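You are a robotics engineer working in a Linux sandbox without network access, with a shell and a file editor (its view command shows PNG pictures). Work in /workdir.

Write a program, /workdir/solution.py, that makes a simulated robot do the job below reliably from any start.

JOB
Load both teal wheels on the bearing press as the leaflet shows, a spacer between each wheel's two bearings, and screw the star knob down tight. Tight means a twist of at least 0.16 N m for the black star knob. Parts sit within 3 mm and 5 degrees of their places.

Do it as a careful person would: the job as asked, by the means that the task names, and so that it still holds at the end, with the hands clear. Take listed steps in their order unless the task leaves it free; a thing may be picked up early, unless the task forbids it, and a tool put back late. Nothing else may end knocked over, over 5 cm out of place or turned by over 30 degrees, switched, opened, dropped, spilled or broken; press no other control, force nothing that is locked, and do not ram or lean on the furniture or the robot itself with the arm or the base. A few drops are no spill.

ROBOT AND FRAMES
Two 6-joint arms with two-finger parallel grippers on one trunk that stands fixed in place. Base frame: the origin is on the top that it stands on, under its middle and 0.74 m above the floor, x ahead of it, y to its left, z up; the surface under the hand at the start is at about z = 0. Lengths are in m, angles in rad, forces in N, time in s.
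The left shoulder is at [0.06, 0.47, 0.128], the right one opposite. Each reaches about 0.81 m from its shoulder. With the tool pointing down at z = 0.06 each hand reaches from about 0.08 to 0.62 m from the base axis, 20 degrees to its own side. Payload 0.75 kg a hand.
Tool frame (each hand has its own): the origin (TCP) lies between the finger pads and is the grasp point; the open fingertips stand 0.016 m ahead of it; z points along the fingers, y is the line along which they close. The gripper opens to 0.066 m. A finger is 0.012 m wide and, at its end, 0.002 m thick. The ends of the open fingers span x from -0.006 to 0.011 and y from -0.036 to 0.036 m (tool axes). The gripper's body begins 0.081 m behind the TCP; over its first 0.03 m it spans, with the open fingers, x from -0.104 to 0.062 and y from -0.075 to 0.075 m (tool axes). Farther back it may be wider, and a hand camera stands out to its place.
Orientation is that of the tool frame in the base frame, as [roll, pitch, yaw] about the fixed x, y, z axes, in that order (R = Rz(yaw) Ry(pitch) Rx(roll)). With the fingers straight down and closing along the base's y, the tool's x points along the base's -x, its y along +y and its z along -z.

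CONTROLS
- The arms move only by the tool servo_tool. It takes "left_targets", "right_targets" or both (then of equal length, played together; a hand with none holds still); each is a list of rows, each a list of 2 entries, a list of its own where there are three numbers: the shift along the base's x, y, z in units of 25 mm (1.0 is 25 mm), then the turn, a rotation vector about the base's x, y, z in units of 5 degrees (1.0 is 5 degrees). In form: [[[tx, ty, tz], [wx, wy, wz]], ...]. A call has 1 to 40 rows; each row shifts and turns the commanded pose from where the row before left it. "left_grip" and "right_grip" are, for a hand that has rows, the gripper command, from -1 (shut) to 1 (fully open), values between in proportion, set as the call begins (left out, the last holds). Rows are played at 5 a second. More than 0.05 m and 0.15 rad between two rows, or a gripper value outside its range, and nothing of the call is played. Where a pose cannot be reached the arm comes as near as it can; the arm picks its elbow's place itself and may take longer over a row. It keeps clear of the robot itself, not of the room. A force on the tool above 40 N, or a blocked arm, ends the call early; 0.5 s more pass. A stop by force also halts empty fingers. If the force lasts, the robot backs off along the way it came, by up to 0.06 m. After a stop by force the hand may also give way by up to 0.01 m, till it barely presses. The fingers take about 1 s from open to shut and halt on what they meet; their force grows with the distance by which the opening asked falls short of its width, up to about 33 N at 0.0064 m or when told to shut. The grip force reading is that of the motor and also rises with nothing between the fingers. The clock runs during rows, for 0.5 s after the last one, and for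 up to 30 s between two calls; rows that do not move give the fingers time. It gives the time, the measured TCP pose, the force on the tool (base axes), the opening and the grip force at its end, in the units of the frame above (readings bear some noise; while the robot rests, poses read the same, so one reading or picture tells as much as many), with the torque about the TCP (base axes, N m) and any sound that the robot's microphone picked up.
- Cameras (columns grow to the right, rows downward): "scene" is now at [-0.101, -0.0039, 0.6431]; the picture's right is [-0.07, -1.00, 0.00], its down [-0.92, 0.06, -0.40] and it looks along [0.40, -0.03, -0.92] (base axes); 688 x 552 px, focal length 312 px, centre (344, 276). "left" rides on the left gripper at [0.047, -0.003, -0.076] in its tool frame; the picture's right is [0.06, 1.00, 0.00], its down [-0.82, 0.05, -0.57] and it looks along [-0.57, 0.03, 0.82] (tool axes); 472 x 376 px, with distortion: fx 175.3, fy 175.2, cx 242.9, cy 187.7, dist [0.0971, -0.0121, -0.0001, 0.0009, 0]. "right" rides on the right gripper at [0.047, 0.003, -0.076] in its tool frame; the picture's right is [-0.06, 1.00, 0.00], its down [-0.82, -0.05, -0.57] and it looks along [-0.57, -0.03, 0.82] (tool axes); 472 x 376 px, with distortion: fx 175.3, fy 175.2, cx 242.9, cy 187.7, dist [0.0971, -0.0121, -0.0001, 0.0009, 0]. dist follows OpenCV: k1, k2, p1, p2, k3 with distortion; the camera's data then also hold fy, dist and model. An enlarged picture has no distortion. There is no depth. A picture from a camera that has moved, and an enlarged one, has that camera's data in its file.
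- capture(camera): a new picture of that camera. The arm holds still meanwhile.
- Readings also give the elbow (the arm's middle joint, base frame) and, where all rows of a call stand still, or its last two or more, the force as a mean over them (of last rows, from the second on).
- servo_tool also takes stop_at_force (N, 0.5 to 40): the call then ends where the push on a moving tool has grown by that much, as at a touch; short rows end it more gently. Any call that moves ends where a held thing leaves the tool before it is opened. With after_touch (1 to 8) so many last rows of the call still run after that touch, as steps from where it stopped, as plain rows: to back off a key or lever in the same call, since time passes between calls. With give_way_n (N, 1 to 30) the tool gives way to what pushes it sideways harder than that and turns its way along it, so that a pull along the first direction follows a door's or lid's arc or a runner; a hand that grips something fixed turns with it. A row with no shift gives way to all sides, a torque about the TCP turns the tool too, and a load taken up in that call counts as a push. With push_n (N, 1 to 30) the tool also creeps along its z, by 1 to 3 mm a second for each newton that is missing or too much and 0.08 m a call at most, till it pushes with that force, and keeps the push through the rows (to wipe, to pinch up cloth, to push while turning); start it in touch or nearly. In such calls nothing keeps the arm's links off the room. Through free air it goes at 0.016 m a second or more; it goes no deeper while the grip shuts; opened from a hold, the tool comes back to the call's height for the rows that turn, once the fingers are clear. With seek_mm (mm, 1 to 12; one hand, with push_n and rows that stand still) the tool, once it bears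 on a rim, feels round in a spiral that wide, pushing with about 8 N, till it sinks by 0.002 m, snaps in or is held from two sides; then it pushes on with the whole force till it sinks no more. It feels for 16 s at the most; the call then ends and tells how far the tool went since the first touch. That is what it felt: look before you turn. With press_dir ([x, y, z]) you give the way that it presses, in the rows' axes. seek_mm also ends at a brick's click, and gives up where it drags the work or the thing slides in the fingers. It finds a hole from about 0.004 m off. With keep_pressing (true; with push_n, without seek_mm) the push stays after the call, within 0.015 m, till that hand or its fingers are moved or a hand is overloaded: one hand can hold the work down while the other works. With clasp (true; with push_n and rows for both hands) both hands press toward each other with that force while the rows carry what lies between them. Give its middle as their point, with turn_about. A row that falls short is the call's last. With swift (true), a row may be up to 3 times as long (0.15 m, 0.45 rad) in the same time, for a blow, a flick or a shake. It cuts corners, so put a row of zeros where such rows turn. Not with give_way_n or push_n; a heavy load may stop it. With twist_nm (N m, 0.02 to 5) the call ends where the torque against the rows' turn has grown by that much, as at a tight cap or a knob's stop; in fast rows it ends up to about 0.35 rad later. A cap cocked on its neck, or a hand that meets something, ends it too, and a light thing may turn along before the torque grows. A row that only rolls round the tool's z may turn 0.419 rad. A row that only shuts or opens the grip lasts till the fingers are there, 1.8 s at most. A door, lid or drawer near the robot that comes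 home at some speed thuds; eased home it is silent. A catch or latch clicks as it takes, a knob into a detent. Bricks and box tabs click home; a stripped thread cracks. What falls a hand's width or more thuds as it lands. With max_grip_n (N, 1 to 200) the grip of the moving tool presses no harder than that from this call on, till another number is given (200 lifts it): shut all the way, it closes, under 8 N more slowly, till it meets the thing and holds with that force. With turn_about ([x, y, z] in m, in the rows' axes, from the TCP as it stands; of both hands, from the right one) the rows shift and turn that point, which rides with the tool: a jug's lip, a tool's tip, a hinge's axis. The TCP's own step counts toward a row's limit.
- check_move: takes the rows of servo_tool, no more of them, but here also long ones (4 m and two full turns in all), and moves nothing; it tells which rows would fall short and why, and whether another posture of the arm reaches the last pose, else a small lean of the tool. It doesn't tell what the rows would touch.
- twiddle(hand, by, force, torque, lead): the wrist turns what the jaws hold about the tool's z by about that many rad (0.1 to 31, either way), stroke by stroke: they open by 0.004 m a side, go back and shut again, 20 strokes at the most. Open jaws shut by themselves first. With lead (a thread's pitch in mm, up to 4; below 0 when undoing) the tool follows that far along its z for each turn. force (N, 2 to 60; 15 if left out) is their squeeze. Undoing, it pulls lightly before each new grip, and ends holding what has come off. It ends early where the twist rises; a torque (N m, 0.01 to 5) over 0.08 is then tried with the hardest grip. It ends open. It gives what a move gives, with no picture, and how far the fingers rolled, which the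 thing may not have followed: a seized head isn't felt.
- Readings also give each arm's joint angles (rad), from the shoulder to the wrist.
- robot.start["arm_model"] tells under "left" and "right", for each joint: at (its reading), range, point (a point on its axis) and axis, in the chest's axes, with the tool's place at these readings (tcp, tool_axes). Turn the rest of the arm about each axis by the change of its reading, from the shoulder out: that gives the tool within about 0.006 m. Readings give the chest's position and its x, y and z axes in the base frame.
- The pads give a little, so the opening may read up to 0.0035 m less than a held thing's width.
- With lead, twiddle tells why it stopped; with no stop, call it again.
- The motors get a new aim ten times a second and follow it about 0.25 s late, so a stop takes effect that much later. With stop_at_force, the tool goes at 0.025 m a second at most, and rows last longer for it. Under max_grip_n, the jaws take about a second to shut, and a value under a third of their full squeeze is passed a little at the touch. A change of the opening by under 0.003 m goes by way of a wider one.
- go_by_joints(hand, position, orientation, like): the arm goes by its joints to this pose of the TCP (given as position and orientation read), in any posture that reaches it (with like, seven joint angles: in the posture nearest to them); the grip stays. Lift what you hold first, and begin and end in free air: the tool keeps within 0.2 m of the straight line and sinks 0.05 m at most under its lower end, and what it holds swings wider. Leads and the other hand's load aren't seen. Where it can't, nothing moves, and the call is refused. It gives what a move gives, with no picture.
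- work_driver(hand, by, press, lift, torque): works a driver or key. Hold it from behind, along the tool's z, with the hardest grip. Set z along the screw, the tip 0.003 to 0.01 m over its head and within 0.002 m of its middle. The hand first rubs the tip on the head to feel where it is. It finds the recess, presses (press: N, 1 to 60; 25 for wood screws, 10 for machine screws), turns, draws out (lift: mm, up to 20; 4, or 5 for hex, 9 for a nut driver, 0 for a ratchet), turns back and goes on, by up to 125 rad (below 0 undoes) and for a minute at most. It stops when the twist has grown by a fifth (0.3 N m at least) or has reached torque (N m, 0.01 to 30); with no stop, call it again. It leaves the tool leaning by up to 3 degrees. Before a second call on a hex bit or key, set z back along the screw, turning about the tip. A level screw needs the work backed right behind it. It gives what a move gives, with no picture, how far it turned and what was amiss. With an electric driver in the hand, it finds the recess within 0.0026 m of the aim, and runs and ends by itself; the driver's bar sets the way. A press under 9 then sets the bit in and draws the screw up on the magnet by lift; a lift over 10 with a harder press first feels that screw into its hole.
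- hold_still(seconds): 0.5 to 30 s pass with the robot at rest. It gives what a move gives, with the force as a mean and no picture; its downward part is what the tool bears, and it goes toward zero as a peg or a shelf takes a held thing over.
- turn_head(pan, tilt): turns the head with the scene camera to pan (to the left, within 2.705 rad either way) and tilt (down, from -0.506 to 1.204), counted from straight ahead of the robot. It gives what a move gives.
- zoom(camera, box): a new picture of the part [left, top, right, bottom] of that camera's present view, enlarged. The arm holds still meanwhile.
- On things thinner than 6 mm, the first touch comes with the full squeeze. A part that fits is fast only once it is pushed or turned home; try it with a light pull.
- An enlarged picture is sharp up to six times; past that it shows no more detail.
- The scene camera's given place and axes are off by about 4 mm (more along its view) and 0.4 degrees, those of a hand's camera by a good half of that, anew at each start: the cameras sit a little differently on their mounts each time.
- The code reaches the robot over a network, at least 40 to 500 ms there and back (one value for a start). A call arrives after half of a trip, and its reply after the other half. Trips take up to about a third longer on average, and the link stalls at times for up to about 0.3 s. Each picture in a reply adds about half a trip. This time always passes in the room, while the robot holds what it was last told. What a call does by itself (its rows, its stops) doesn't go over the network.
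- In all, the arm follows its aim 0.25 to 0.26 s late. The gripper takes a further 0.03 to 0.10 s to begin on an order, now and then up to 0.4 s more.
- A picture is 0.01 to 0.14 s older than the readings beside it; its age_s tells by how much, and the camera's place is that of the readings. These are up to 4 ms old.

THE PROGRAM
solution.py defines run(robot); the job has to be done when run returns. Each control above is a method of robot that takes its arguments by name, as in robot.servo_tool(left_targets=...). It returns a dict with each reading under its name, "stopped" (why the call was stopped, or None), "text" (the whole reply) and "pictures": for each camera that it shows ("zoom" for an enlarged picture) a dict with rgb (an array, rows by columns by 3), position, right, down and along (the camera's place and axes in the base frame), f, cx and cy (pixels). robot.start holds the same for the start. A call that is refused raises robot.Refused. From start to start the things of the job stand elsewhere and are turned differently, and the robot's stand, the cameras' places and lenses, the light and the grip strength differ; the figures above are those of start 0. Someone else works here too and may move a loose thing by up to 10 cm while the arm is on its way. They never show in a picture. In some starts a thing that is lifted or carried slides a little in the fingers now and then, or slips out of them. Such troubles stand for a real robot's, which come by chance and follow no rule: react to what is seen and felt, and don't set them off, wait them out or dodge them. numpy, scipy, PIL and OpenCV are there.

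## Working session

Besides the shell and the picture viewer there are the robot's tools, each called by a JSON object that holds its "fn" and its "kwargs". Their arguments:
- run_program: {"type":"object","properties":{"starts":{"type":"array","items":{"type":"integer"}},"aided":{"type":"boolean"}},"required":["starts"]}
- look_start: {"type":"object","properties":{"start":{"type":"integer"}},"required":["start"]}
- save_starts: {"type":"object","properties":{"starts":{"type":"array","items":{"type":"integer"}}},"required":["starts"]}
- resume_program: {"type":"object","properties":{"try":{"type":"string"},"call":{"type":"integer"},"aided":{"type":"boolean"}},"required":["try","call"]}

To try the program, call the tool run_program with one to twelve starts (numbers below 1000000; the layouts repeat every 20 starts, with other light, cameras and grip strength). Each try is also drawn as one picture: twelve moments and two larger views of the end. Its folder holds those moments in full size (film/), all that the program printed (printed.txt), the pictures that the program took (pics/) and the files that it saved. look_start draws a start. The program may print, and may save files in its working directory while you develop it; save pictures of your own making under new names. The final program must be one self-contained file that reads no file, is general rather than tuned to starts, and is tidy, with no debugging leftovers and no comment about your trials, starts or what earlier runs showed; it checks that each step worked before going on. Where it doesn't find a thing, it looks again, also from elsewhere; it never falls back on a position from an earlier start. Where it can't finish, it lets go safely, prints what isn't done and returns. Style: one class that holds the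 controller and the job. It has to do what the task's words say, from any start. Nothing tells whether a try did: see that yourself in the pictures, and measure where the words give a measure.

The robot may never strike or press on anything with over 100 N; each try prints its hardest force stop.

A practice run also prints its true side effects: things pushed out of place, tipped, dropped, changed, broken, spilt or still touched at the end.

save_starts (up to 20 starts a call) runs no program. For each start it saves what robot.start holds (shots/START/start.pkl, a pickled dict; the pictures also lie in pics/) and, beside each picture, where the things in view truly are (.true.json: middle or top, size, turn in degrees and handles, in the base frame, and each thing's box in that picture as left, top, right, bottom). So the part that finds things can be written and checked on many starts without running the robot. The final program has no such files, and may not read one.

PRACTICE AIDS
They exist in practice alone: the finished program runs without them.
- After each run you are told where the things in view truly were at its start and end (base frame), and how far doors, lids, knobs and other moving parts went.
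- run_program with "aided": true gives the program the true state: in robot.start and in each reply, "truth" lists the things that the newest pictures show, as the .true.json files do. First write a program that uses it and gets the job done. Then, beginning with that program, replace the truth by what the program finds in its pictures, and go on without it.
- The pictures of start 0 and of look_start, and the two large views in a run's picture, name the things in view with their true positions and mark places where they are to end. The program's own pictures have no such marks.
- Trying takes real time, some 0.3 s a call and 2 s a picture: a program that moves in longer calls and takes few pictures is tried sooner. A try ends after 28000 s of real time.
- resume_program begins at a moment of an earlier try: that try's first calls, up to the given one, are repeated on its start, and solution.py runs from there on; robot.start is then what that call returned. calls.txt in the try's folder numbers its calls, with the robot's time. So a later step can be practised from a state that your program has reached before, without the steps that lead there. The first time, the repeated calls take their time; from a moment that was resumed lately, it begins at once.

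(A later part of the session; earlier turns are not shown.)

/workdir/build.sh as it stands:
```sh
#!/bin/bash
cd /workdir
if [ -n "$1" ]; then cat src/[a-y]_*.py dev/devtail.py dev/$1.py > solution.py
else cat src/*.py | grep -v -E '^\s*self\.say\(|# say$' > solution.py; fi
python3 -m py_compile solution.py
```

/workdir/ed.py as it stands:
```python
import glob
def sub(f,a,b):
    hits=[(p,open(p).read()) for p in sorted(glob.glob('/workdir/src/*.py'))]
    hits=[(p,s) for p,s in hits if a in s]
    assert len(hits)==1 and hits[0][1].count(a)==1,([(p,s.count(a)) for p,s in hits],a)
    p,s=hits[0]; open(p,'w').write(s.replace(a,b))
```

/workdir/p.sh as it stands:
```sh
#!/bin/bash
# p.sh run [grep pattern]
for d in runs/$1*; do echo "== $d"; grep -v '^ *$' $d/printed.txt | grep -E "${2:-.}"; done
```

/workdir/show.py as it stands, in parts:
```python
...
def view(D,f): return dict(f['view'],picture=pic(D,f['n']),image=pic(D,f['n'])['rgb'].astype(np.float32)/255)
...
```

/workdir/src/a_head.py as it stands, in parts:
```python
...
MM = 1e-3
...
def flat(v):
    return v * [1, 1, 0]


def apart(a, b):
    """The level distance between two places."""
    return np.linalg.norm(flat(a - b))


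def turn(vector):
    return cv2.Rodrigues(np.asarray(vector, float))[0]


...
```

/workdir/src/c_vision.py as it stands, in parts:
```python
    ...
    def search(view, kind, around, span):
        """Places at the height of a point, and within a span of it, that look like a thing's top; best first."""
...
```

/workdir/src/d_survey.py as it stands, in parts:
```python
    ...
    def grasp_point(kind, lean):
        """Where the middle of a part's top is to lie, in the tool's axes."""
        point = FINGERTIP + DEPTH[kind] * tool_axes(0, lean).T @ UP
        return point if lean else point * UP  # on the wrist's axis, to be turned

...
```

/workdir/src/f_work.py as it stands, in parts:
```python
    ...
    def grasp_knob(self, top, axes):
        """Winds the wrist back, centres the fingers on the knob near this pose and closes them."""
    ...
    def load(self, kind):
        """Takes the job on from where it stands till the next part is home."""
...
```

```bash
cd /workdir && cat > patch42.py <<'E'
from ed import sub
sub('','''            if apart(top, view["tool"][0]) < 1.5 * MM:
                break
''','''            miss = top + self.grasp_point("knob", 0) - view["tool"][0]
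            if np.linalg.norm(flat(miss)) < 1.5 * MM and abs(miss[2]) < 3 * MM:
                break
''')
sub('','''            raise RuntimeError("the knob isn't between the fingers")

''','''            raise RuntimeError("the knob isn't between the fingers")
        return top

''')
sub('','''        """Winds the wrist back, centres the fingers on the knob near this pose and closes them."""''','''        """Winds the wrist back and closes the fingers on the knob near this pose; returns where it saw its top."""''')
sub('','''                self.grasp_knob(top, axes)
''','''                top = self.grasp_knob(top, axes)
''')
sub('','''                top, axes = tcp - self.grasp_point("knob", 0), turn(''','''                top, axes = np.r_[tcp[:2], top[2]], turn(''')
E
python3 patch42.py && ./build.sh x8 && sed -n '/def wind(self/,/def fasten/p' src/f_work.py | head -120; cat res.py
```

```text
    def wind(self, hand, by, **options):
        """Rolls the wrist clockwise while the hand sinks with the thread; returns whether it ran through."""
        count = int(abs(by) / 0.12) + 1
        spin = self.command[hand][:, 2] * by / count  # about any other axis the tool would wobble
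        row = [(spin * PITCH / (2 * np.pi) / 0.025).tolist(), (spin / (5 * DEG)).tolist()]
        return self.send(hand, [row] * count, self.aim[hand] + [0, 0, 0, 0, 0, by * self.sense(hand)], **options)

    def wind_to(self, hand, axes):
        joints = self.reach_for(hand, self.aimed_pose(hand)[0], axes)
        if not self.wind(hand, (joints - self.aim[hand])[5] * self.sense(hand)):
            raise RuntimeError("the wrist was stopped as it turned back")

    def start_knob(self):
        """Sets the held knob on the cone of the rod's tip, turns it into the thread and lets go."""
        hand, rod = self.hand, self.rod[self.hand]
        azimuth = self.wound_back(hand)
        self.tag = "knob"  # say
        for ahead in (0.7, -1.3, 2.7, 0.7):
            rod["aim"] = ahead * MM * heading(azimuth) - 0.7 * MM * unit(flat(rod["tip"] - self.shoulder(hand)))
            self.centre_over_rod("knob", azimuth, 0)
            self.glide(hand, (ROD + HEIGHT["knob"] - 0.006 - self.height(aimed=True)) * UP, 0.012)
            touched = self.pose(hand)[0]
            self.play(hand, [self.aim[hand]] * 5, push_n=6, seek_mm=4)
            self.aim[hand] = self.joints(hand)
            went = self.pose(hand)[0] - touched
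            self.say("seek", went * 1000, "sunk %.1f" % ((ROD + HEIGHT["knob"] - self.height()) * 1000), "found at", tool_axes(azimuth, 0).T @ (self.pose(hand)[0] + self.pose(hand)[1] @ self.hold[0] - rod["tip"]) * 1000)
            if not self.holding("knob"):
                raise RuntimeError("the knob has left the fingers")
            if went[2] < -2 * MM or np.linalg.norm(flat(went)) < 3 * MM:
                break
        else:
            raise RuntimeError("the knob didn't find the rod")
        try:
            self.wind(hand, 5 * LOBE, twist_nm=TIGHT)
        finally:
            self.release(0.066)

    def sight_knob(self, near):
        """The pose of the knob on the rod and whether the rod's end shows in it; None if it doesn't sit there."""
        hand, rod = self.hand, self.rod[self.hand]
        self.level[hand] = rod["level"]
        top, axes = np.r_[near[:2], rod["tip"][2] + 0.01], tool_axes(self.wound_back(hand) - abs(self.sidestep()), 0)
        self.rise(hand)
        if apart(self.pose(hand)[0], top) < 0.03:
            self.wind_to(hand, axes)
        self.travel(hand, top + 0.04 * UP, axes, 2 * MM, gap=0.066)
        view = self.look(hand, top, 0.04)
        starts = [top] + [place for place, _ in self.search(view, "knob", top, 0.02)[:1]]
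        place, axes, share = max((self.examine(view, "knob", start) for start in starts), key=lambda found: found[2])
        self.say("knob on rod", (place - rod["tip"]) * 1000, "%.2f" % share)
        if share < 0.4 or apart(place, top) > 0.025 or abs(place - top)[2] > 0.015 or angle(axes[:, 2], UP) > 12 * DEG:
            return None
        # Seen from aside, the rod's bright end shows in the hole only once the knob is down.
        end, face = self.colour_at(view, place - (HOME[-1] - ROD) * UP, 1.5), self.colour_at(view, place, 9)
        self.say("  end/face", end.mean(), face.mean())
        return place, axes, end.mean() > 1.3 * face.mean()

    def grasp_knob(self, top, axes):
        """Winds the wrist back and closes the fingers on the knob near this pose; returns where it saw its top."""
        hand, first = self.hand, self.wound_back(self.hand)
        # With the camera towards a lobe, the fingers lie in valleys.
        tool = tool_axes(first - (first - np.arctan2(axes[1, 0], axes[0, 0])) % LOBE, 0)
        self.wind_to(hand, tool)
        for _ in range(3):
            self.move(hand, top + self.grasp_point("knob", 0), tool, 1 * MM)
            view = self.look(hand, top, 0.03)
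            top, axes = self.locate(view, "knob", top, axes, 0.008, tilt=2, twist=5)
            self.say("  knob off", view["tool"][1].T @ (top - view["tool"][0]) * 1000, "twist %.1f" % (((np.arctan2(axes[1, 0], axes[0, 0]) - np.arctan2(view["tool"][1][1, 0], view["tool"][1][0, 0])) / DEG + 30) % 60 - 30))
            miss = top + self.grasp_point("knob", 0) - view["tool"][0]
            if np.linalg.norm(flat(miss)) < 1.5 * MM and abs(miss[2]) < 3 * MM:
                break
        self.grip(hand, 0)
        if not self.holds(hand, "knob"):
            raise RuntimeError("the knob isn't between the fingers")
        return top

    def stroke(self, free):
        """Turns the held knob as far as the wrist goes; returns whether it got tight. Free lists the twists
        that it took to turn the knob while it was loose."""
        hand = self.hand
        if self.wind(hand, 4 * LOBE, twist_nm=TIGHT):
            free.append(self.twist(hand))
            return False
        while self.aim[hand][5] * self.sense(hand) < 2.95 and self.wind(hand, 0.03) and self.holds(hand, "knob"):
            self.say("  twist", self.twist(hand), "%.3f" % self.joints(hand)[5], "free", free)
            if self.twist(hand) - np.median(free or 0) > 1.6 * TIGHT:
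                return True
        return False

    def screw(self, top, axes):
        """Turns the knob at this pose, stroke by stroke, till it is tight; returns where it is then."""
        hand, free = self.hand, []
        self.move(hand, top + 0.04 * UP)
        for _ in range(16):
            try:
                top = self.grasp_knob(top, axes)
                tight = self.stroke(free)
                tcp, tool = self.pose(hand)
                self.say("stroke", (tcp - self.grasp_point("knob", 0) - top) * 1000, self.state[hand + "_wrist_force"], self.twist(hand), "%.1f" % (self.gap(hand) * 1000))
                top, axes = np.r_[tcp[:2], top[2]], turn(UP * np.arctan2(tool[1, 0], tool[0, 0]))
            finally:
                self.grip(hand, 0.066)
            if tight:
                return top
        raise RuntimeError("the knob doesn't get tight")

    def twist(self, hand):
        """The torque with which the hand turns clockwise, seen from above."""
        return self.state[hand + "_torque"][2]

    def fasten(self):
import sys,pickle,glob,base64,zlib,os,copy
run,call,x=sys.argv[1],int(sys.argv[2]),sys.argv[3]
D=pickle.load(open(glob.glob(f'runs/{run}*/log.pkl')[0],'rb')); L=D['log']
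start=copy.deepcopy(L[0][2]); start.pop('truth',None)
for p in start['pictures'].values(): p['shape']=p.pop('rgb').shape
# the snapshot taken with the following call holds the aim after this one
snap=L[min(call+1,len(L)-1)][2].get('snap') if call+1<len(L) else D.get('end')
blob=base64.b64encode(zlib.compress(pickle.dumps((start,snap,dict(start['pictures']['scene']))))).decode()
os.system(f'./build.sh {x}'); open('solution.py','a').write(f'\nRESUME={blob!r}\n')
```

{"fn": "run_program", "kwargs": {"starts": [212,213,216,217]}}

```text
start 212: the program ran to its end; ended at 921 s after 478 calls; force stops 0; side effects: none; picture: runs/040_start212/film.png
truly, at the start (base frame, m): bearing press middle [0.243, 0.004, 0.071], turned -90.0 degrees; blue sealed bearing middle [0.199, 0.134, 0.026], turned -90.0 degrees; bearing spacer middle [0.199, 0.254, 0.027], turned -90.0 degrees; teal stunt wheel middle [0.324, 0.213, 0.042], turned -90.0 degrees; blue sealed bearing middle [0.199, 0.194, 0.026], turned -90.0 degrees; red press drift middle [0.127, 0.183, 0.007], turned 83.0 degrees; blue sealed bearing middle [0.197, -0.126, 0.026], turned -90.0 degrees; bearing spacer middle [0.197, -0.246, 0.027], turned -90.0 degrees; teal stunt wheel middle [0.322, -0.207, 0.042], turned -90.0 degrees; blue sealed bearing middle [0.197, -0.186, 0.026], turned -90.0 degrees; red press drift middle [0.15, -0.142, 0.019], turned 168.0 degrees; black star knob middle [0.271, -0.316, 0.026], turned -90.0 degrees; wheel press kit board middle [0.303, 0.003, 0.018], turned -90.0 degrees; wheel press leaflet middle [0.585, -0.054, 0.133], turned -89.0 degrees
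truly, at the end (base frame, m): bearing press middle [0.243, 0.004, 0.071], turned -90.0 degrees; blue sealed bearing middle [0.243, 0.004, 0.083], turned -91.0 degrees; bearing spacer middle [0.243, 0.004, 0.054], turned -96.0 degrees; teal stunt wheel middle [0.243, 0.004, 0.054], turned -134.0 degrees; blue sealed bearing middle [0.242, 0.004, 0.045], turned -107.0 degrees; red press drift middle [0.243, 0.004, 0.111], turned 60.0 degrees; blue sealed bearing middle [0.243, 0.004, 0.1], turned -95.0 degrees; teal stunt wheel middle [0.242, 0.004, 0.092], turned -50.0 degrees; blue sealed bearing middle [0.243, 0.004, 0.062], turned -89.0 degrees; red press drift middle [0.243, 0.004, 0.073], turned -154.0 degrees; black star knob middle [0.243, 0.004, 0.127], turned -25.0 degrees; lube dropper middle [0.326, 0.51, 0.039], turned 90.0 degrees; teal stunt peg middle [0.416, 0.51, 0.025], turned 90.0 degrees; paste pot middle [0.226, 0.515, 0.021], turned -100.0 degrees; threadlock dropper middle [0.326, -0.56, 0.039], turned 90.0 degrees; teal stunt peg middle [0.476, 0.52, 0.025], turned 90.0 degrees
]   end/face 0.32550785 0.15760262
Both wheels are loaded and the knob is tight.
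[478 921s] END 11

start 213: the program ran to its end; ended at 1117 s after 509 calls; force stops 0; side effects: none; picture: runs/040_start213/film.png
truly, at the start (base frame, m): bearing press middle [0.251, -0.02, 0.071], turned -90.0 degrees; blue sealed bearing middle [0.206, 0.11, 0.026], turned -90.0 degrees; bearing spacer middle [0.206, 0.23, 0.027], turned -90.0 degrees; teal stunt wheel middle [0.331, 0.19, 0.042], turned -90.0 degrees; blue sealed bearing middle [0.206, 0.17, 0.026], turned -90.0 degrees; red press drift middle [0.371, 0.102, 0.019], turned 171.0 degrees; blue sealed bearing middle [0.206, -0.15, 0.026], turned -90.0 degrees; bearing spacer middle [0.206, -0.27, 0.027], turned -90.0 degrees; teal stunt wheel middle [0.331, -0.23, 0.042], turned -90.0 degrees; blue sealed bearing middle [0.206, -0.21, 0.026], turned -90.0 degrees; red press drift middle [0.128, -0.148, 0.007], turned 29.0 degrees; black star knob middle [0.281, -0.34, 0.026], turned -90.0 degrees; wheel press kit board middle [0.311, -0.02, 0.018], turned -90.0 degrees; wheel press leaflet middle [0.586, 0.007, 0.133], turned -90.0 degrees
truly, at the end (base frame, m): bearing press middle [0.251, -0.019, 0.071], turned -90.0 degrees; blue sealed bearing middle [0.251, -0.019, 0.1], turned -87.0 degrees; bearing spacer middle [0.251, -0.019, 0.092], turned -94.0 degrees; teal stunt wheel middle [0.251, -0.019, 0.092], turned -131.0 degrees; blue sealed bearing middle [0.251, -0.02, 0.062], turned -90.0 degrees; red press drift middle [0.251, -0.019, 0.111], turned 152.0 degrees; blue sealed bearing middle [0.251, -0.019, 0.083], turned -89.0 degrees; teal stunt wheel middle [0.251, -0.02, 0.054], turned -49.0 degrees; red press drift middle [0.251, -0.019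, 0.073], turned 14.0 degrees; black star knob middle [0.251, -0.019, 0.127], turned -25.0 degrees; lube dropper middle [0.326, 0.51, 0.039], turned 90.0 degrees; threadlock dropper middle [0.326, -0.56, 0.039], turned 90.0 degrees; teal stunt peg middle [0.416, 0.51, 0.025], turned 90.0 degrees; paste pot middle [0.226, 0.515, 0.021], turned -100.0 degrees; purple stunt peg middle [0.416, -0.56, 0.025], turned 90.0 degrees; grease pot middle [0.226, -0.555, 0.023], turned -100.0 degrees
   end/face 0.34986818 0.14586276
Both wheels are loaded and the knob is tight.
[509 1117s] END 11

start 216: the program ran to its end; ended at 999 s after 508 calls; force stops 0; side effects: none; picture: runs/040_start216/film.png
truly, at the start (base frame, m): bearing press middle [0.251, 0.03, 0.071], turned -90.0 degrees; blue sealed bearing middle [0.206, 0.16, 0.026], turned -90.0 degrees; bearing spacer middle [0.206, 0.28, 0.027], turned -90.0 degrees; teal stunt wheel middle [0.331, 0.24, 0.042], turned -90.0 degrees; blue sealed bearing middle [0.206, 0.22, 0.026], turned -90.0 degrees; red press drift middle [0.424, 0.104, 0.019], turned 40.0 degrees; blue sealed bearing middle [0.206, -0.1, 0.026], turned -90.0 degrees; bearing spacer middle [0.206, -0.22, 0.027], turned -90.0 degrees; teal stunt wheel middle [0.331, -0.18, 0.042], turned -90.0 degrees; blue sealed bearing middle [0.206, -0.16, 0.026], turned -90.0 degrees; red press drift middle [0.117, -0.072, 0.007], turned -180.0 degrees; black star knob middle [0.281, -0.29, 0.026], turned -90.0 degrees; wheel press kit board middle [0.311, 0.03, 0.018], turned -90.0 degrees; wheel press leaflet middle [0.583, 0.025, 0.133], turned -91.0 degrees
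truly, at the end (base frame, m): bearing press middle [0.253, 0.028, 0.071], turned -94.0 degrees; bearing spacer middle [0.253, 0.028, 0.054], turned -135.0 degrees; teal stunt wheel middle [0.253, 0.028, 0.054], turned 67.0 degrees; red press drift middle [0.253, 0.028, 0.111], turned 15.0 degrees; teal stunt wheel middle [0.253, 0.028, 0.092], turned -52.0 degrees; red press drift middle [0.253, 0.028, 0.073], turned 70.0 degrees; black star knob middle [0.253, 0.028, 0.127], turned -14.0 degrees; threadlock dropper middle [0.326, -0.51, 0.039], turned 90.0 degrees; lube dropper middle [0.326, 0.56, 0.039], turned 90.0 degrees; purple stunt peg middle [0.416, -0.51, 0.025], turned 90.0 degrees; teal stunt peg middle [0.416, 0.56, 0.025], turned 90.0 degrees; grease pot middle [0.226, -0.505, 0.023], turned -100.0 degrees; paste pot middle [0.226, 0.565, 0.021], turned -100.0 degrees; purple stunt peg middle [0.476, -0.505, 0.025], turned 90.0 degrees; teal stunt peg middle [0.476, 0.57, 0.025], turned 90.0 degrees; cable carton middle [0.616, 0.43, 0.02], turned -88.0 degrees
s]   end/face 0.2907146 0.13861774
Both wheels are loaded and the knob is tight.
[508 999s] END 11

start 217: the program ran to its end; ended at 1506 s after 639 calls; force stops 0; side effects: none; picture: runs/040_start217/film.png
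truly, at the start (base frame, m): bearing press middle [0.297, 0.011, 0.071], turned -90.0 degrees; blue sealed bearing middle [0.251, 0.14, 0.026], turned -90.0 degrees; bearing spacer middle [0.25, 0.26, 0.027], turned -90.0 degrees; teal stunt wheel middle [0.375, 0.221, 0.042], turned -90.0 degrees; blue sealed bearing middle [0.25, 0.2, 0.026], turned -90.0 degrees; red press drift middle [0.41, 0.076, 0.019], turned 98.0 degrees; blue sealed bearing middle [0.253, -0.12, 0.026], turned -90.0 degrees; bearing spacer middle [0.254, -0.24, 0.027], turned -90.0 degrees; teal stunt wheel middle [0.379, -0.199, 0.042], turned -90.0 degrees; blue sealed bearing middle [0.253, -0.18, 0.026], turned -90.0 degrees; red press drift middle [0.382, -0.043, 0.019], turned -105.0 degrees; black star knob middle [0.342, -0.324, 0.022], turned 162.0 degrees; wheel press kit board middle [0.357, 0.011, 0.018], turned -90.0 degrees; wheel press leaflet middle [0.632, 0.124, 0.133], turned -89.0 degrees; grease pot middle [0.276, -0.505, 0.023], turned -100.0 degrees; threadlock dropper middle [0.376, -0.51, 0.039], turned 90.0 degrees
truly, at the end (base frame, m): bearing press middle [0.297, 0.011, 0.071], turned -89.0 degrees; blue sealed bearing middle [0.297, 0.011, 0.083], turned -99.0 degrees; bearing spacer middle [0.297, 0.011, 0.054], turned -91.0 degrees; teal stunt wheel middle [0.297, 0.011, 0.054], turned -121.0 degrees; blue sealed bearing middle [0.297, 0.011, 0.045], turned -102.0 degrees; red press drift middle [0.297, 0.011, 0.073], turned 160.0 degrees; blue sealed bearing middle [0.297, 0.011, 0.1], turned -74.0 degrees; bearing spacer middle [0.297, 0.011, 0.092], turned -85.0 degrees; teal stunt wheel middle [0.297, 0.011, 0.092], turned -52.0 degrees; blue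 sealed bearing middle [0.297, 0.011, 0.062], turned -76.0 degrees; red press drift middle [0.297, 0.011, 0.111], turned 172.0 degrees; black star knob middle [0.297, 0.011, 0.127], turned -86.0 degrees; threadlock dropper middle [0.376, -0.51, 0.039], turned 90.0 degrees; grease pot middle [0.276, -0.505, 0.023], turned -100.0 degrees; lube dropper middle [0.376, 0.56, 0.039], turned 90.0 degrees; purple stunt peg middle [0.466, -0.51, 0.025], turned 90.0 degrees
   end/face 0.34887552 0.19600557
Both wheels are loaded and the knob is tight.
[639 1505s] END 11
```

```bash
cd /workdir && ./p.sh 040 'TROUBLE|SET DOWN|FOUND|entered [-0-4]\.|end/face|knob on rod|knob off|stroke|seek| rod \[|STOP.*(held|40)'
```

```text
== runs/040_start212
[21 43s] left rod [241.78   5.17 128.62] [-0.71 -0.26  1.02]
[29 60s] right rod [236.88   1.64 124.14] [-0.8  -2.23 -1.02]
[406 691s] seek [-0.2 -0.2 -1.3] sunk -2.4 found at [  2.64   2.07 -18.44]
[416 720s] knob on rod [ 2.97  0.28 20.27] 0.65
[416 720s]   end/face 0.11350217 0.14891346
[421 731s]   knob off [0.46 0.56 5.58] twist 0.1
[423 741s] stroke [ 0.27  0.98 -1.13] [2.1, 2.7, 3.5] 0.07 34.2
[427 753s]   knob off [0.68 0.37 6.  ] twist 0.1
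[429 763s] stroke [ 0.38  0.57 -1.81] [3.9, 8.5, 9.2] 0.11 35.3
[433 775s]   knob off [-0.21 -0.97  7.04] twist -2.5
[435 785s] stroke [-0.65  1.42 -1.55] [0.1, 0.3, 1.3] 0.04 35.1
[439 797s]   knob off [0.56 1.02 6.37] twist 1.6
[441 807s] stroke [-0.5   0.47 -0.96] [1.4, -1.3, 4.2] 0.05 34.2
[445 818s]   knob off [1.12 0.03 7.11] twist 1.1
[447 828s] stroke [ 0.38  0.61 -2.41] [-0.9, -5.6, -0.1] 0.01 35.4
[451 840s]   knob off [ 0.65 -0.03  3.89] twist -1.1
[453 850s] stroke [ 0.54  0.4  -3.47] [3.2, 5.4, 7.1] 0.11 35.4
[457 862s]   knob off [-0.1  -0.54  6.18] twist 1.7
[459 872s] stroke [-0.44  0.92 -0.36] [3.9, 8.9, 9.7] 0.07 34.5
[463 884s]   knob off [0.52 0.75 5.63] twist 1.1
[469 895s] stroke [ 0.56  1.24 -1.42] [2.7, 3.1, 1.1] 0.39 35.3
[476 910s] knob on rod [ 3.    0.15 13.79] 0.65
[476 910s]   end/face 0.32550785 0.15760262
== runs/040_start213
[22 52s] left rod [246.6  -22.6  132.23] [0.62 0.36 3.67]
[30 71s] right rod [245.12 -15.51 131.79] [-0.74  0.87 -4.17]
[424 839s] seek [-0.1 -0.3 -1.3] sunk 2.7 found at [  0.16   1.48 -13.33]
[434 870s] knob on rod [ 1.33  1.07 15.24] 0.64
[434 870s]   end/face 0.13024014 0.16387649
[441 888s]   knob off [-0.89  0.99  7.6 ] twist 0.3
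[443 899s] stroke [-1.84 -0.35 -2.21] [2.7, 3.5, 10.0] 0.06 34.0
[448 914s]   knob off [0.45 1.36 6.34] twist 0.8
[450 925s] stroke [-0.9  -0.71 -1.77] [3.8, 8.2, 9.7] 0.05 34.9
[454 937s]   knob off [0.52 1.16 7.45] twist -1.2
[456 948s] stroke [-1.46 -0.22  0.5 ] [2.9, 6.7, 8.6] 0.07 34.3
[460 961s]   knob off [1.08 1.59 8.3 ] twist 6.0
[462 964s]   knob off [-0.44  0.94  5.27] twist 6.2
[464 974s] stroke [-1.9  -0.18 -2.01] [0.9, 0.2, 4.6] 0.05 34.3
[468 987s]   knob off [1.24 1.02 5.55] twist 2.9
[471 993s]   knob off [-0.59  0.66  4.26] twist 3.0
[473 1004s] stroke [-2.7   0.1  -3.16] [2.6, 8.0, 10.4] 0.04 35.0
[477 1016s]   knob off [0.74 1.47 7.63] twist -1.5
[479 1020s]   knob off [-0.8   1.1   5.06] twist -1.2
[481 1030s] stroke [-1.93 -0.09 -3.28] [4.3, 8.9, 9.9] 0.05 35.1
[485 1043s]   knob off [1.08 2.15 5.24] twist 3.8
[488 1048s]   knob off [-0.05  0.62  3.5 ] twist 4.0
[490 1059s] stroke [-1.02 -0.62 -4.09] [0.9, -0.5, 2.7] 0.06 34.2
[497 1079s]   knob off [0.54 0.13 6.53] twist 0.5
[501 1090s] stroke [-2.22 -2.36 -2.85] [1.3, 2.3, 2.3] 0.31 34.1
[508 1107s] knob on rod [1.16 1.5  8.5 ] 0.67
[508 1107s]   end/face 0.34986818 0.14586276
== runs/040_start216
[21 43s] left rod [245.35  28.58 129.12] [ 0.36 -0.76  3.37]
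[30 62s] right rod [245.77  32.13 129.84] [-2.84 -1.77  1.61]
  [108] STOP servo_tool stopped in row 7 (left hand): the held thing left the tool; the comman
[108 196s] TROUBLE the hand was stopped as it rose
[125 217s] FOUND {'kind': 'wheel', 'place': array([0.31, 0.25, 0.05]), 'axes': array([[ 0.94,  0.03, -0.35],
[429 754s] seek [ 0.5  0.7 -1.7] sunk 1.7 found at [  1.71  -0.3  -14.34]
[439 784s] knob on rod [ 2.06  1.55 16.29] 0.71
[439 784s]   end/face 0.138864 0.14682825
[443 794s]   knob off [-0.33 -0.55  7.58] twist -0.4
[445 804s] stroke [-0.13 -1.32  2.04] [4.4, 11.5, 0.1] 0.07 34.1
[449 816s]   knob off [ 0.64 -1.39  5.68] twist -0.2
[454 824s]   knob off [-0.89  0.5   5.81] twist -0.1
[456 835s] stroke [-2.32 -0.14 -0.55] [-1.1, 0.3, -4.9] 0.06 35.1
[460 847s]   knob off [1.57 1.5  6.34] twist -1.3
[463 851s]   knob off [-0.14 -0.73  5.26] twist -1.5
[465 861s] stroke [-0.53 -1.04  0.33] [-2.8, -6.2, -5.7] 0.01 35.3
[469 873s]   knob off [ 0.29 -0.32  6.62] twist -0.5
[471 883s] stroke [-0.38 -1.46  1.47] [3.4, 10.1, 0.4] 0.05 34.0
[475 894s]   knob off [ 1.33 -0.1   6.48] twist 0.1
[477 904s] stroke [-0.53 -1.4   0.17] [0.2, 0.0, -6.1] 0.04 35.4
[481 916s]   knob off [ 0.08 -1.06  7.52] twist -1.9
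[483 926s] stroke [-0.28 -1.28  2.08] [4.5, 8.4, -0.2] 0.03 35.5
[487 938s]   knob off [ 1.32 -0.52  6.03] twist -0.7
[489 948s] stroke [ 3.58 -4.24 -0.77] [8.2, 13.8, 1.6] 0.08 33.9
[493 960s]   knob off [ 0.55 -1.73  5.44] twist -0.2
[495 962s]   knob off [0.06 0.41 6.02] twist 0.0
[499 972s] stroke [-2.12 -1.88  0.07] [-4.1, -12.9, -2.5] 0.31 34.9
[506 987s] knob on rod [ 4.   -0.9   9.82] 0.73
[506 987s]   end/face 0.2907146 0.13861774
== runs/040_start217
[21 51s] left rod [294.97   8.62 129.4 ] [-0.26  1.02  1.27]
[29 71s] right rod [288.69  16.32 128.19] [-2.72 -0.88  0.63]
[111 251s] entered 0.4 aim [-0.32  0.62]
[402 850s] TROUBLE the drift doesn't show where it should be
  [403] STOP servo_tool stopped in row 1 (right hand): the held thing left the tool; the comma
[403 852s] TROUBLE the hand was stopped as it rose
[424 894s] FOUND {'kind': 'drift', 'place': array([ 0.38, -0.04,  0.03]), 'axes': array([[ 0.99, -0.  , -0.11],
[446 943s] SET DOWN [ 160. -300.   14.] lean 27
[509 1080s] SET DOWN [135. -30.  16.] lean 25
[543 1187s] seek [ 0.1  0.3 -1.4] sunk 3.6 found at [  1.22   0.92 -12.42]
[553 1219s] knob on rod [-0.8  -1.46 14.83] 0.63
[553 1219s]   end/face 0.11036995 0.19964908
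[558 1234s]   knob off [0.88 0.72 6.63] twist 0.4
[560 1245s] stroke [ 0.46 -0.25 -1.09] [6.4, -12.8, 10.1] 0.07 35.4
[565 1261s]   knob off [0.96 1.04 6.25] twist -1.8
[567 1272s] stroke [ 0.54 -0.35 -1.47] [6.0, -9.9, 12.0] 0.04 35.3
[571 1286s]   knob off [0.87 0.38 6.88] twist -0.2
[573 1297s] stroke [ 0.41  0.15 -3.26] [4.8, -10.0, 8.6] 0.05 34.2
[577 1311s]   knob off [ 1.34 -0.03  4.85] twist -0.1
[579 1322s] stroke [ 1.24 -0.52 -2.49] [1.0, -3.8, 3.6] 0.07 34.4
[585 1340s]   knob off [1.93 1.18 5.68] twist -5.4
[588 1346s]   knob off [0.61 0.12 6.39] twist -5.4
[590 1357s] stroke [ 1.09 -0.64 -1.77] [-5.1, 10.3, -0.1] 0.07 35.2
[597 1378s]   knob off [2.13 2.59 6.89] twist -5.0
[602 1389s]   knob off [ 0.01 -0.88  5.54] twist -5.3
[604 1400s] stroke [ 1.55 -0.83 -2.29] [-1.0, 0.0, 0.5] 0.05 34.1
[608 1413s]   knob off [1.14 1.53 5.69] twist -2.9
[611 1419s]   knob off [0.35 0.01 6.87] twist -3.3
[613 1430s] stroke [ 1.17 -0.37 -0.38] [0.7, 1.9, 2.0] 0.04 34.4
[620 1451s]   knob off [0.3  0.25 6.6 ] twist -7.6
[628 1466s] stroke [ 1.08  0.49 -0.32] [4.4, -10.8, 5.8] 0.36 36.0
[635 1484s] knob on rod [-0.62 -1.25  6.71] 0.57
[635 1484s]   end/face 0.34887552 0.19600557
```

View /workdir/runs/040_start217/film.png

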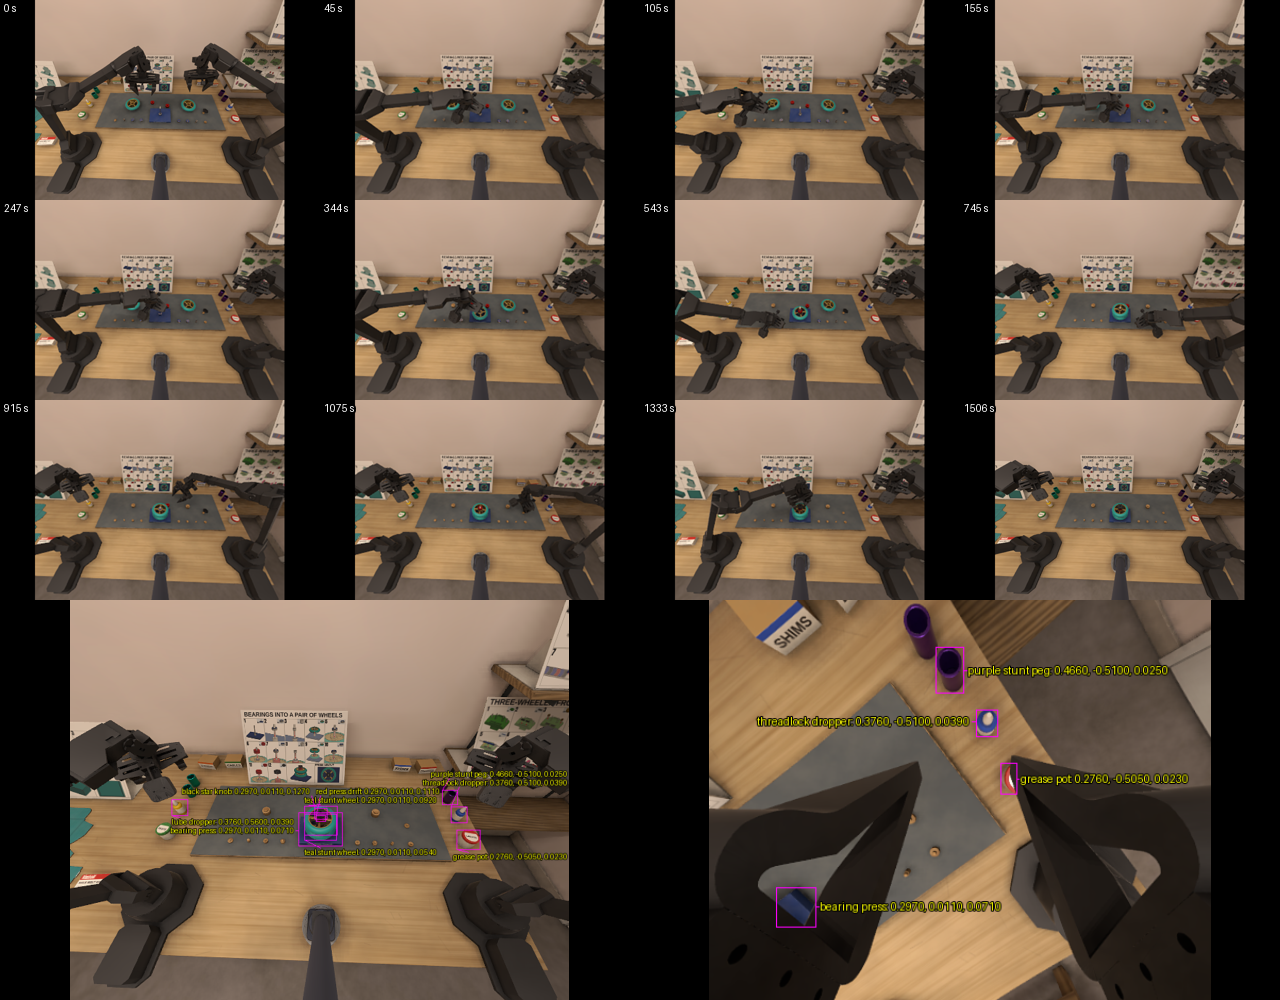

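```bash
cd /workdir && python3 - <<'E'
import pickle,collections,re,glob
for run in sorted(glob.glob('runs/040*')):
    D=pickle.load(open(f'{run}/log.pkl','rb'))
    print(run,[(i,r['tag'],l[:90]) for i,(n,k,r) in enumerate(D['log']) if i for l in r.get('text','').split('\n') if re.search('sound|heard|thud|click|crack',l)])
E
./p.sh 040_start217 | sed -n '/^\[39[0-9] /,/^\[51[0-9] /p' | cut -c1-170 | head -90
```

```text
runs/040_start212 []
runs/040_start213 []
runs/040_start216 []
runs/040_start217 []
[399 845s]   down [-0.37  0.11  2.95]
Step 10: the drift doesn't show where it should be.
[402 850s] TROUBLE the drift doesn't show where it should be
  [403] STOP servo_tool stopped in row 1 (right hand): the held thing left the tool; the comma
Step 10: the hand was stopped as it rose.
[403 852s] TROUBLE the hand was stopped as it rose
[414 867s] survey [288.84  10.57  42.5 ] kn[ 338 -325]
[418 889s]   tip [-1.6 -0.2] 0.66
[419 889s] on rod drift [-2.36 -1.    3.57] 0.35 ray -3.2
[424 894s]   examine drift [383.96 -38.65  27.75] tilt [-6.49 -2.47] 1.00
[424 894s] FOUND {'kind': 'drift', 'place': array([ 0.38, -0.04,  0.03]), 'axes': array([[ 0.99, -0.  , -0.11],
       [-0.  ,  1.  , -0.04],
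       [ 0.11,  0.04,  0.99]])}
[424 894s] --- drift right [384.22 -44.4   27.75] tilt [-6.49 -2.47]
[430 913s]   examine drift [392.61 -43.98  27.54] tilt [-1.44  1.57] 0.91
[431 913s]   az 114 False
[441 935s]   down [-0.04 -0.84 -0.48]
[444 939s] held [ 1.31 -0.08 -0.29] [0.21 0.6 ] 28.3
[446 943s] SET DOWN [ 160. -300.   14.] lean 27
  [452] STOP servo_tool stopped in row 13 (right hand): the force on the tool changed by as mu
[454 972s] --- drift right [ 160. -300.   14.] tilt [-0.  0.]
[458 979s]   examine drift [ 158.42 -298.95   11.61] tilt [0.93 2.83] 0.92
[459 979s]   az 346 False
[467 996s]   down [0.35 0.15 0.81]
[470 1001s] held [-0.42 -0.3   1.11] [0.46 3.92] 28.0
[475 1013s]   tip [-1.3  0. ] 0.70
[477 1016s]   tip [-0.7 -1. ] 0.39 off part [  0.85  -0.55 -21.5 ]
[482 1027s]   tip [1.  0.6] 0.42 off part [  0.85   0.71 -21.65]
[483 1031s] entered 9.7 aim [-0.3  -0.63]
[484 1032s] release at 6.4 0
[489 1040s]   tip [-0.6  0.3] 0.82
[490 1040s] on rod drift [-0.34 -0.37 -0.25] 0.73 ray -1.4
[490 1040s] --- knob right [ 338.05 -325.43   32.  ] tilt [ 10.43 -15.01]
[495 1051s]   examine knob [ 342.99 -322.58   37.33] tilt [  3.35 -18.88] 0.73
[500 1063s]   examine knob [ 343.93 -320.76   35.17] tilt [  7.65 -13.51] 0.82
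[501 1063s]   az 279 False
[504 1072s]   down [-1.54  0.51  0.73]
[507 1077s] held [ 0.71  0.11 -0.57] [-1.95 -0.66] 35.4
[509 1080s] SET DOWN [135. -30.  16.] lean 25
  [514] STOP servo_tool stopped in row 12 (right hand): the force on the tool changed by as mu
[516 1104s] --- knob left [135. -30.  16.] tilt [-0. -0.]
```

{"fn": "run_program", "kwargs": {"starts": [218,220,221,223,227]}}

```text
start 218: the program ran to its end; ended at 980 s after 523 calls; force stops 0; side effects: none; picture: runs/041_start218/film.png
truly, at the start (base frame, m): bearing press middle [0.242, -0.011, 0.071], turned -89.0 degrees; blue sealed bearing middle [0.194, 0.118, 0.026], turned -89.0 degrees; bearing spacer middle [0.192, 0.238, 0.027], turned -89.0 degrees; teal stunt wheel middle [0.318, 0.201, 0.042], turned -89.0 degrees; blue sealed bearing middle [0.193, 0.178, 0.026], turned -89.0 degrees; red press drift middle [0.275, 0.306, 0.019], turned 26.0 degrees; blue sealed bearing middle [0.199, -0.142, 0.026], turned -89.0 degrees; bearing spacer middle [0.201, -0.262, 0.027], turned -89.0 degrees; teal stunt wheel middle [0.326, -0.219, 0.042], turned -89.0 degrees; blue sealed bearing middle [0.2, -0.202, 0.026], turned -89.0 degrees; red press drift middle [0.15, -0.063, 0.019], turned 101.0 degrees; black star knob middle [0.269, -0.312, 0.022], turned 35.0 degrees; wheel press kit board middle [0.302, -0.01, 0.018], turned -89.0 degrees; wheel press leaflet middle [0.588, -0.009, 0.133], turned -91.0 degrees
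truly, at the end (base frame, m): bearing press middle [0.241, -0.011, 0.071], turned -89.0 degrees; blue sealed bearing middle [0.241, -0.011, 0.1], turned -86.0 degrees; bearing spacer middle [0.241, -0.011, 0.054], turned -92.0 degrees; teal stunt wheel middle [0.241, -0.011, 0.092], turned -131.0 degrees; blue sealed bearing middle [0.241, -0.011, 0.062], turned -90.0 degrees; red press drift middle [0.241, -0.011, 0.073], turned -7.0 degrees; blue sealed bearing middle [0.241, -0.011, 0.083], turned -89.0 degrees; teal stunt wheel middle [0.241, -0.011, 0.054], turned -51.0 degrees; blue sealed bearing middle [0.241, -0.011, 0.045], turned -77.0 degrees; red press drift middle [0.241, -0.011, 0.111], turned 92.0 degrees; black star knob middle [0.241, -0.011, 0.127], turned -72.0 degrees; lube dropper middle [0.326, 0.51, 0.039], turned 90.0 degrees; teal stunt peg middle [0.416, 0.51, 0.025], turned 90.0 degrees; paste pot middle [0.226, 0.515, 0.021], turned -100.0 degrees; threadlock dropper middle [0.326, -0.56, 0.039], turned 90.0 degrees; teal stunt peg middle [0.476, 0.52, 0.025], turned 90.0 degrees
s]   end/face 0.80632144 0.2467708
Both wheels are loaded and the knob is tight.
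[523 980s] END 11

start 220: the program ran to its end; ended at 1090 s after 493 calls; force stops 0; side effects: none; picture: runs/041_start220/film.png
truly, at the start (base frame, m): bearing press middle [0.251, -0.02, 0.071], turned -90.0 degrees; blue sealed bearing middle [0.206, 0.11, 0.026], turned -90.0 degrees; bearing spacer middle [0.206, 0.23, 0.027], turned -90.0 degrees; teal stunt wheel middle [0.331, 0.19, 0.042], turned -90.0 degrees; blue sealed bearing middle [0.206, 0.17, 0.026], turned -90.0 degrees; red press drift middle [0.179, 0.271, 0.019], turned -61.0 degrees; blue sealed bearing middle [0.206, -0.15, 0.026], turned -90.0 degrees; bearing spacer middle [0.206, -0.27, 0.027], turned -90.0 degrees; teal stunt wheel middle [0.331, -0.23, 0.042], turned -90.0 degrees; blue sealed bearing middle [0.206, -0.21, 0.026], turned -90.0 degrees; red press drift middle [0.108, -0.29, 0.007], turned 45.0 degrees; black star knob middle [0.281, -0.34, 0.026], turned -90.0 degrees; wheel press kit board middle [0.311, -0.02, 0.018], turned -90.0 degrees; wheel press leaflet middle [0.582, -0.056, 0.133], turned -91.0 degrees
truly, at the end (base frame, m): bearing press middle [0.251, -0.02, 0.071], turned -90.0 degrees; blue sealed bearing middle [0.251, -0.02, 0.1], turned -87.0 degrees; bearing spacer middle [0.251, -0.02, 0.054], turned -82.0 degrees; teal stunt wheel middle [0.251, -0.02, 0.092], turned -129.0 degrees; blue sealed bearing middle [0.251, -0.02, 0.062], turned -113.0 degrees; red press drift middle [0.251, -0.02, 0.111], turned 32.0 degrees; blue sealed bearing middle [0.251, -0.02, 0.083], turned -91.0 degrees; teal stunt wheel middle [0.251, -0.02, 0.054], turned -46.0 degrees; blue sealed bearing middle [0.251, -0.02,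 0.045], turned -70.0 degrees; red press drift middle [0.251, -0.02, 0.073], turned -110.0 degrees; black star knob middle [0.251, -0.02, 0.127], turned -16.0 degrees; lube dropper middle [0.326, 0.51, 0.039], turned 90.0 degrees; threadlock dropper middle [0.326, -0.56, 0.039], turned 90.0 degrees; teal stunt peg middle [0.416, 0.51, 0.025], turned 90.0 degrees; paste pot middle [0.226, 0.515, 0.021], turned -100.0 degrees; purple stunt peg middle [0.416, -0.56, 0.025], turned 90.0 degrees
]   end/face 0.3689995 0.15887408
Both wheels are loaded and the knob is tight.
[493 1090s] END 11

start 221: the program ran to its end; ended at 1172 s after 517 calls; force stops 0; side effects: none; picture: runs/041_start221/film.png
truly, at the start (base frame, m): bearing press middle [0.237, -0.008, 0.071], turned -79.0 degrees; blue sealed bearing middle [0.206, 0.11, 0.026], turned -90.0 degrees; bearing spacer middle [0.206, 0.23, 0.027], turned -90.0 degrees; teal stunt wheel middle [0.331, 0.19, 0.042], turned -90.0 degrees; blue sealed bearing middle [0.206, 0.17, 0.026], turned -90.0 degrees; red press drift middle [0.135, 0.233, 0.007], turned 144.0 degrees; blue sealed bearing middle [0.206, -0.15, 0.026], turned -90.0 degrees; bearing spacer middle [0.206, -0.27, 0.027], turned -90.0 degrees; teal stunt wheel middle [0.331, -0.23, 0.042], turned -90.0 degrees; blue sealed bearing middle [0.206, -0.21, 0.026], turned -90.0 degrees; red press drift middle [0.13, -0.175, 0.007], turned -73.0 degrees; black star knob middle [0.281, -0.34, 0.026], turned -90.0 degrees; wheel press kit board middle [0.311, -0.02, 0.018], turned -90.0 degrees; wheel press leaflet middle [0.588, -0.046, 0.133], turned -90.0 degrees
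truly, at the end (base frame, m): bearing press middle [0.237, -0.008, 0.071], turned -79.0 degrees; blue sealed bearing middle [0.237, -0.007, 0.1], turned -104.0 degrees; bearing spacer middle [0.237, -0.007, 0.092], turned -93.0 degrees; teal stunt wheel middle [0.237, -0.008, 0.092], turned -39.0 degrees; blue sealed bearing middle [0.237, -0.008, 0.062], turned -101.0 degrees; red press drift middle [0.237, -0.008, 0.073], turned 127.0 degrees; blue sealed bearing middle [0.237, -0.008, 0.083], turned -84.0 degrees; bearing spacer middle [0.237, -0.008, 0.054], turned -52.0 degrees; teal stunt wheel middle [0.237, -0.008, 0.054], turned -48.0 degrees; blue sealed bearing middle [0.237, -0.008, 0.045], turned -79.0 degrees; red press drift middle [0.237, -0.007, 0.111], turned -78.0 degrees; black star knob middle [0.237, -0.008, 0.127], turned -14.0 degrees; lube dropper middle [0.326, 0.51, 0.039], turned 90.0 degrees; teal stunt peg middle [0.416, 0.51, 0.025], turned 90.0 degrees; paste pot middle [0.226, 0.515, 0.021], turned -100.0 degrees; threadlock dropper middle [0.326, -0.56, 0.039], turned 90.0 degrees
]   end/face 0.44740295 0.1836795
Both wheels are loaded and the knob is tight.
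[517 1172s] END 11

start 223: the program ran to its end; ended at 921 s after 448 calls; force stops 0; side effects: none; picture: runs/041_start223/film.png
truly, at the start (base frame, m): bearing press middle [0.251, -0.02, 0.071], turned -90.0 degrees; blue sealed bearing middle [0.206, 0.11, 0.026], turned -90.0 degrees; bearing spacer middle [0.206, 0.23, 0.027], turned -90.0 degrees; teal stunt wheel middle [0.331, 0.19, 0.042], turned -90.0 degrees; blue sealed bearing middle [0.206, 0.17, 0.026], turned -90.0 degrees; red press drift middle [0.135, 0.233, 0.007], turned -53.0 degrees; blue sealed bearing middle [0.206, -0.15, 0.026], turned -90.0 degrees; teal stunt wheel middle [0.331, -0.23, 0.042], turned -90.0 degrees; blue sealed bearing middle [0.206, -0.21, 0.026], turned -90.0 degrees; red press drift middle [0.139, -0.305, 0.013], turned 144.0 degrees; black star knob middle [0.281, -0.34, 0.026], turned -90.0 degrees; wheel press kit board middle [0.311, -0.02, 0.018], turned -90.0 degrees; wheel press leaflet middle [0.576, -0.02, 0.133], turned -90.0 degrees; threadlock dropper middle [0.326, -0.56, 0.039], turned 90.0 degrees; purple stunt peg middle [0.416, -0.56, 0.025], turned 90.0 degrees; grease pot middle [0.226, -0.555, 0.023], turned -100.0 degrees
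truly, at the end (base frame, m): bearing press middle [0.251, -0.02, 0.071], turned -90.0 degrees; blue sealed bearing middle [0.251, -0.019, 0.1], turned -87.0 degrees; bearing spacer middle [0.251, -0.02, 0.092], turned -99.0 degrees; teal stunt wheel middle [0.251, -0.019, 0.092], turned -132.0 degrees; blue sealed bearing middle [0.251, -0.019, 0.062], turned -90.0 degrees; red press drift middle [0.251, -0.019, 0.111], turned -112.0 degrees; blue sealed bearing middle [0.251, -0.02, 0.083], turned -88.0 degrees; teal stunt wheel middle [0.251, -0.019, 0.054], turned -50.0 degrees; blue sealed bearing middle [0.251, -0.019, 0.045], turned -81.0 degrees; red press drift middle [0.251, -0.02, 0.073], turned 2.0 degrees; black star knob middle [0.251, -0.02, 0.127], turned -13.0 degrees; lube dropper middle [0.326, 0.51, 0.039], turned 90.0 degrees; teal stunt peg middle [0.416, 0.51, 0.025], turned 90.0 degrees; threadlock dropper middle [0.326, -0.56, 0.039], turned 90.0 degrees; paste pot middle [0.226, 0.515, 0.021], turned -100.0 degrees; purple stunt peg middle [0.416, -0.56, 0.025], turned 90.0 degrees
s]   end/face 0.3040222 0.14810298
Both wheels are loaded and the knob is tight.
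[448 921s] END 11

start 227: the program ran to its end; ended at 956 s after 491 calls; force stops 0; side effects: none; picture: runs/041_start227/film.png
truly, at the start (base frame, m): bearing press middle [0.297, -0.013, 0.071], turned -27.0 degrees; blue sealed bearing middle [0.244, 0.101, 0.026], turned -91.0 degrees; bearing spacer middle [0.245, 0.221, 0.027], turned -91.0 degrees; teal stunt wheel middle [0.37, 0.18, 0.042], turned -91.0 degrees; blue sealed bearing middle [0.245, 0.161, 0.026], turned -91.0 degrees; red press drift middle [0.198, 0.147, 0.019], turned 108.0 degrees; blue sealed bearing middle [0.242, -0.159, 0.026], turned -91.0 degrees; bearing spacer middle [0.241, -0.279, 0.027], turned -91.0 degrees; teal stunt wheel middle [0.366, -0.24, 0.042], turned -91.0 degrees; blue sealed bearing middle [0.241, -0.219, 0.026], turned -91.0 degrees; red press drift middle [0.335, -0.418, 0.019], turned -79.0 degrees; black star knob middle [0.315, -0.35, 0.026], turned -91.0 degrees; wheel press kit board middle [0.348, -0.03, 0.018], turned -91.0 degrees; wheel press leaflet middle [0.625, -0.011, 0.133], turned -90.0 degrees; grease pot middle [0.276, -0.555, 0.023], turned -100.0 degrees
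truly, at the end (base frame, m): bearing press middle [0.297, -0.014, 0.071], turned -28.0 degrees; blue sealed bearing middle [0.297, -0.014, 0.1], turned -102.0 degrees; bearing spacer middle [0.297, -0.014, 0.092], turned -97.0 degrees; teal stunt wheel middle [0.297, -0.014, 0.092], turned -39.0 degrees; blue sealed bearing middle [0.297, -0.014, 0.083], turned -104.0 degrees; red press drift middle [0.297, -0.014, 0.073], turned 112.0 degrees; blue sealed bearing middle [0.297, -0.014, 0.062], turned -78.0 degrees; teal stunt wheel middle [0.297, -0.014, 0.054], turned -55.0 degrees; blue sealed bearing middle [0.297, -0.014, 0.045], turned -77.0 degrees; red press drift middle [0.298, -0.014, 0.111], turned 37.0 degrees; black star knob middle [0.297, -0.014, 0.127], turned -34.0 degrees; lube dropper middle [0.376, 0.51, 0.039], turned 90.0 degrees; paste pot middle [0.276, 0.515, 0.021], turned -100.0 degrees; teal stunt peg middle [0.466, 0.51, 0.025], turned 90.0 degrees; threadlock dropper middle [0.376, -0.56, 0.039], turned 90.0 degrees; grease pot middle [0.276, -0.555, 0.023], turned -100.0 degrees
]   end/face 0.41347265 0.17561989
Both wheels are loaded and the knob is tight.
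[491 956s] END 11
```

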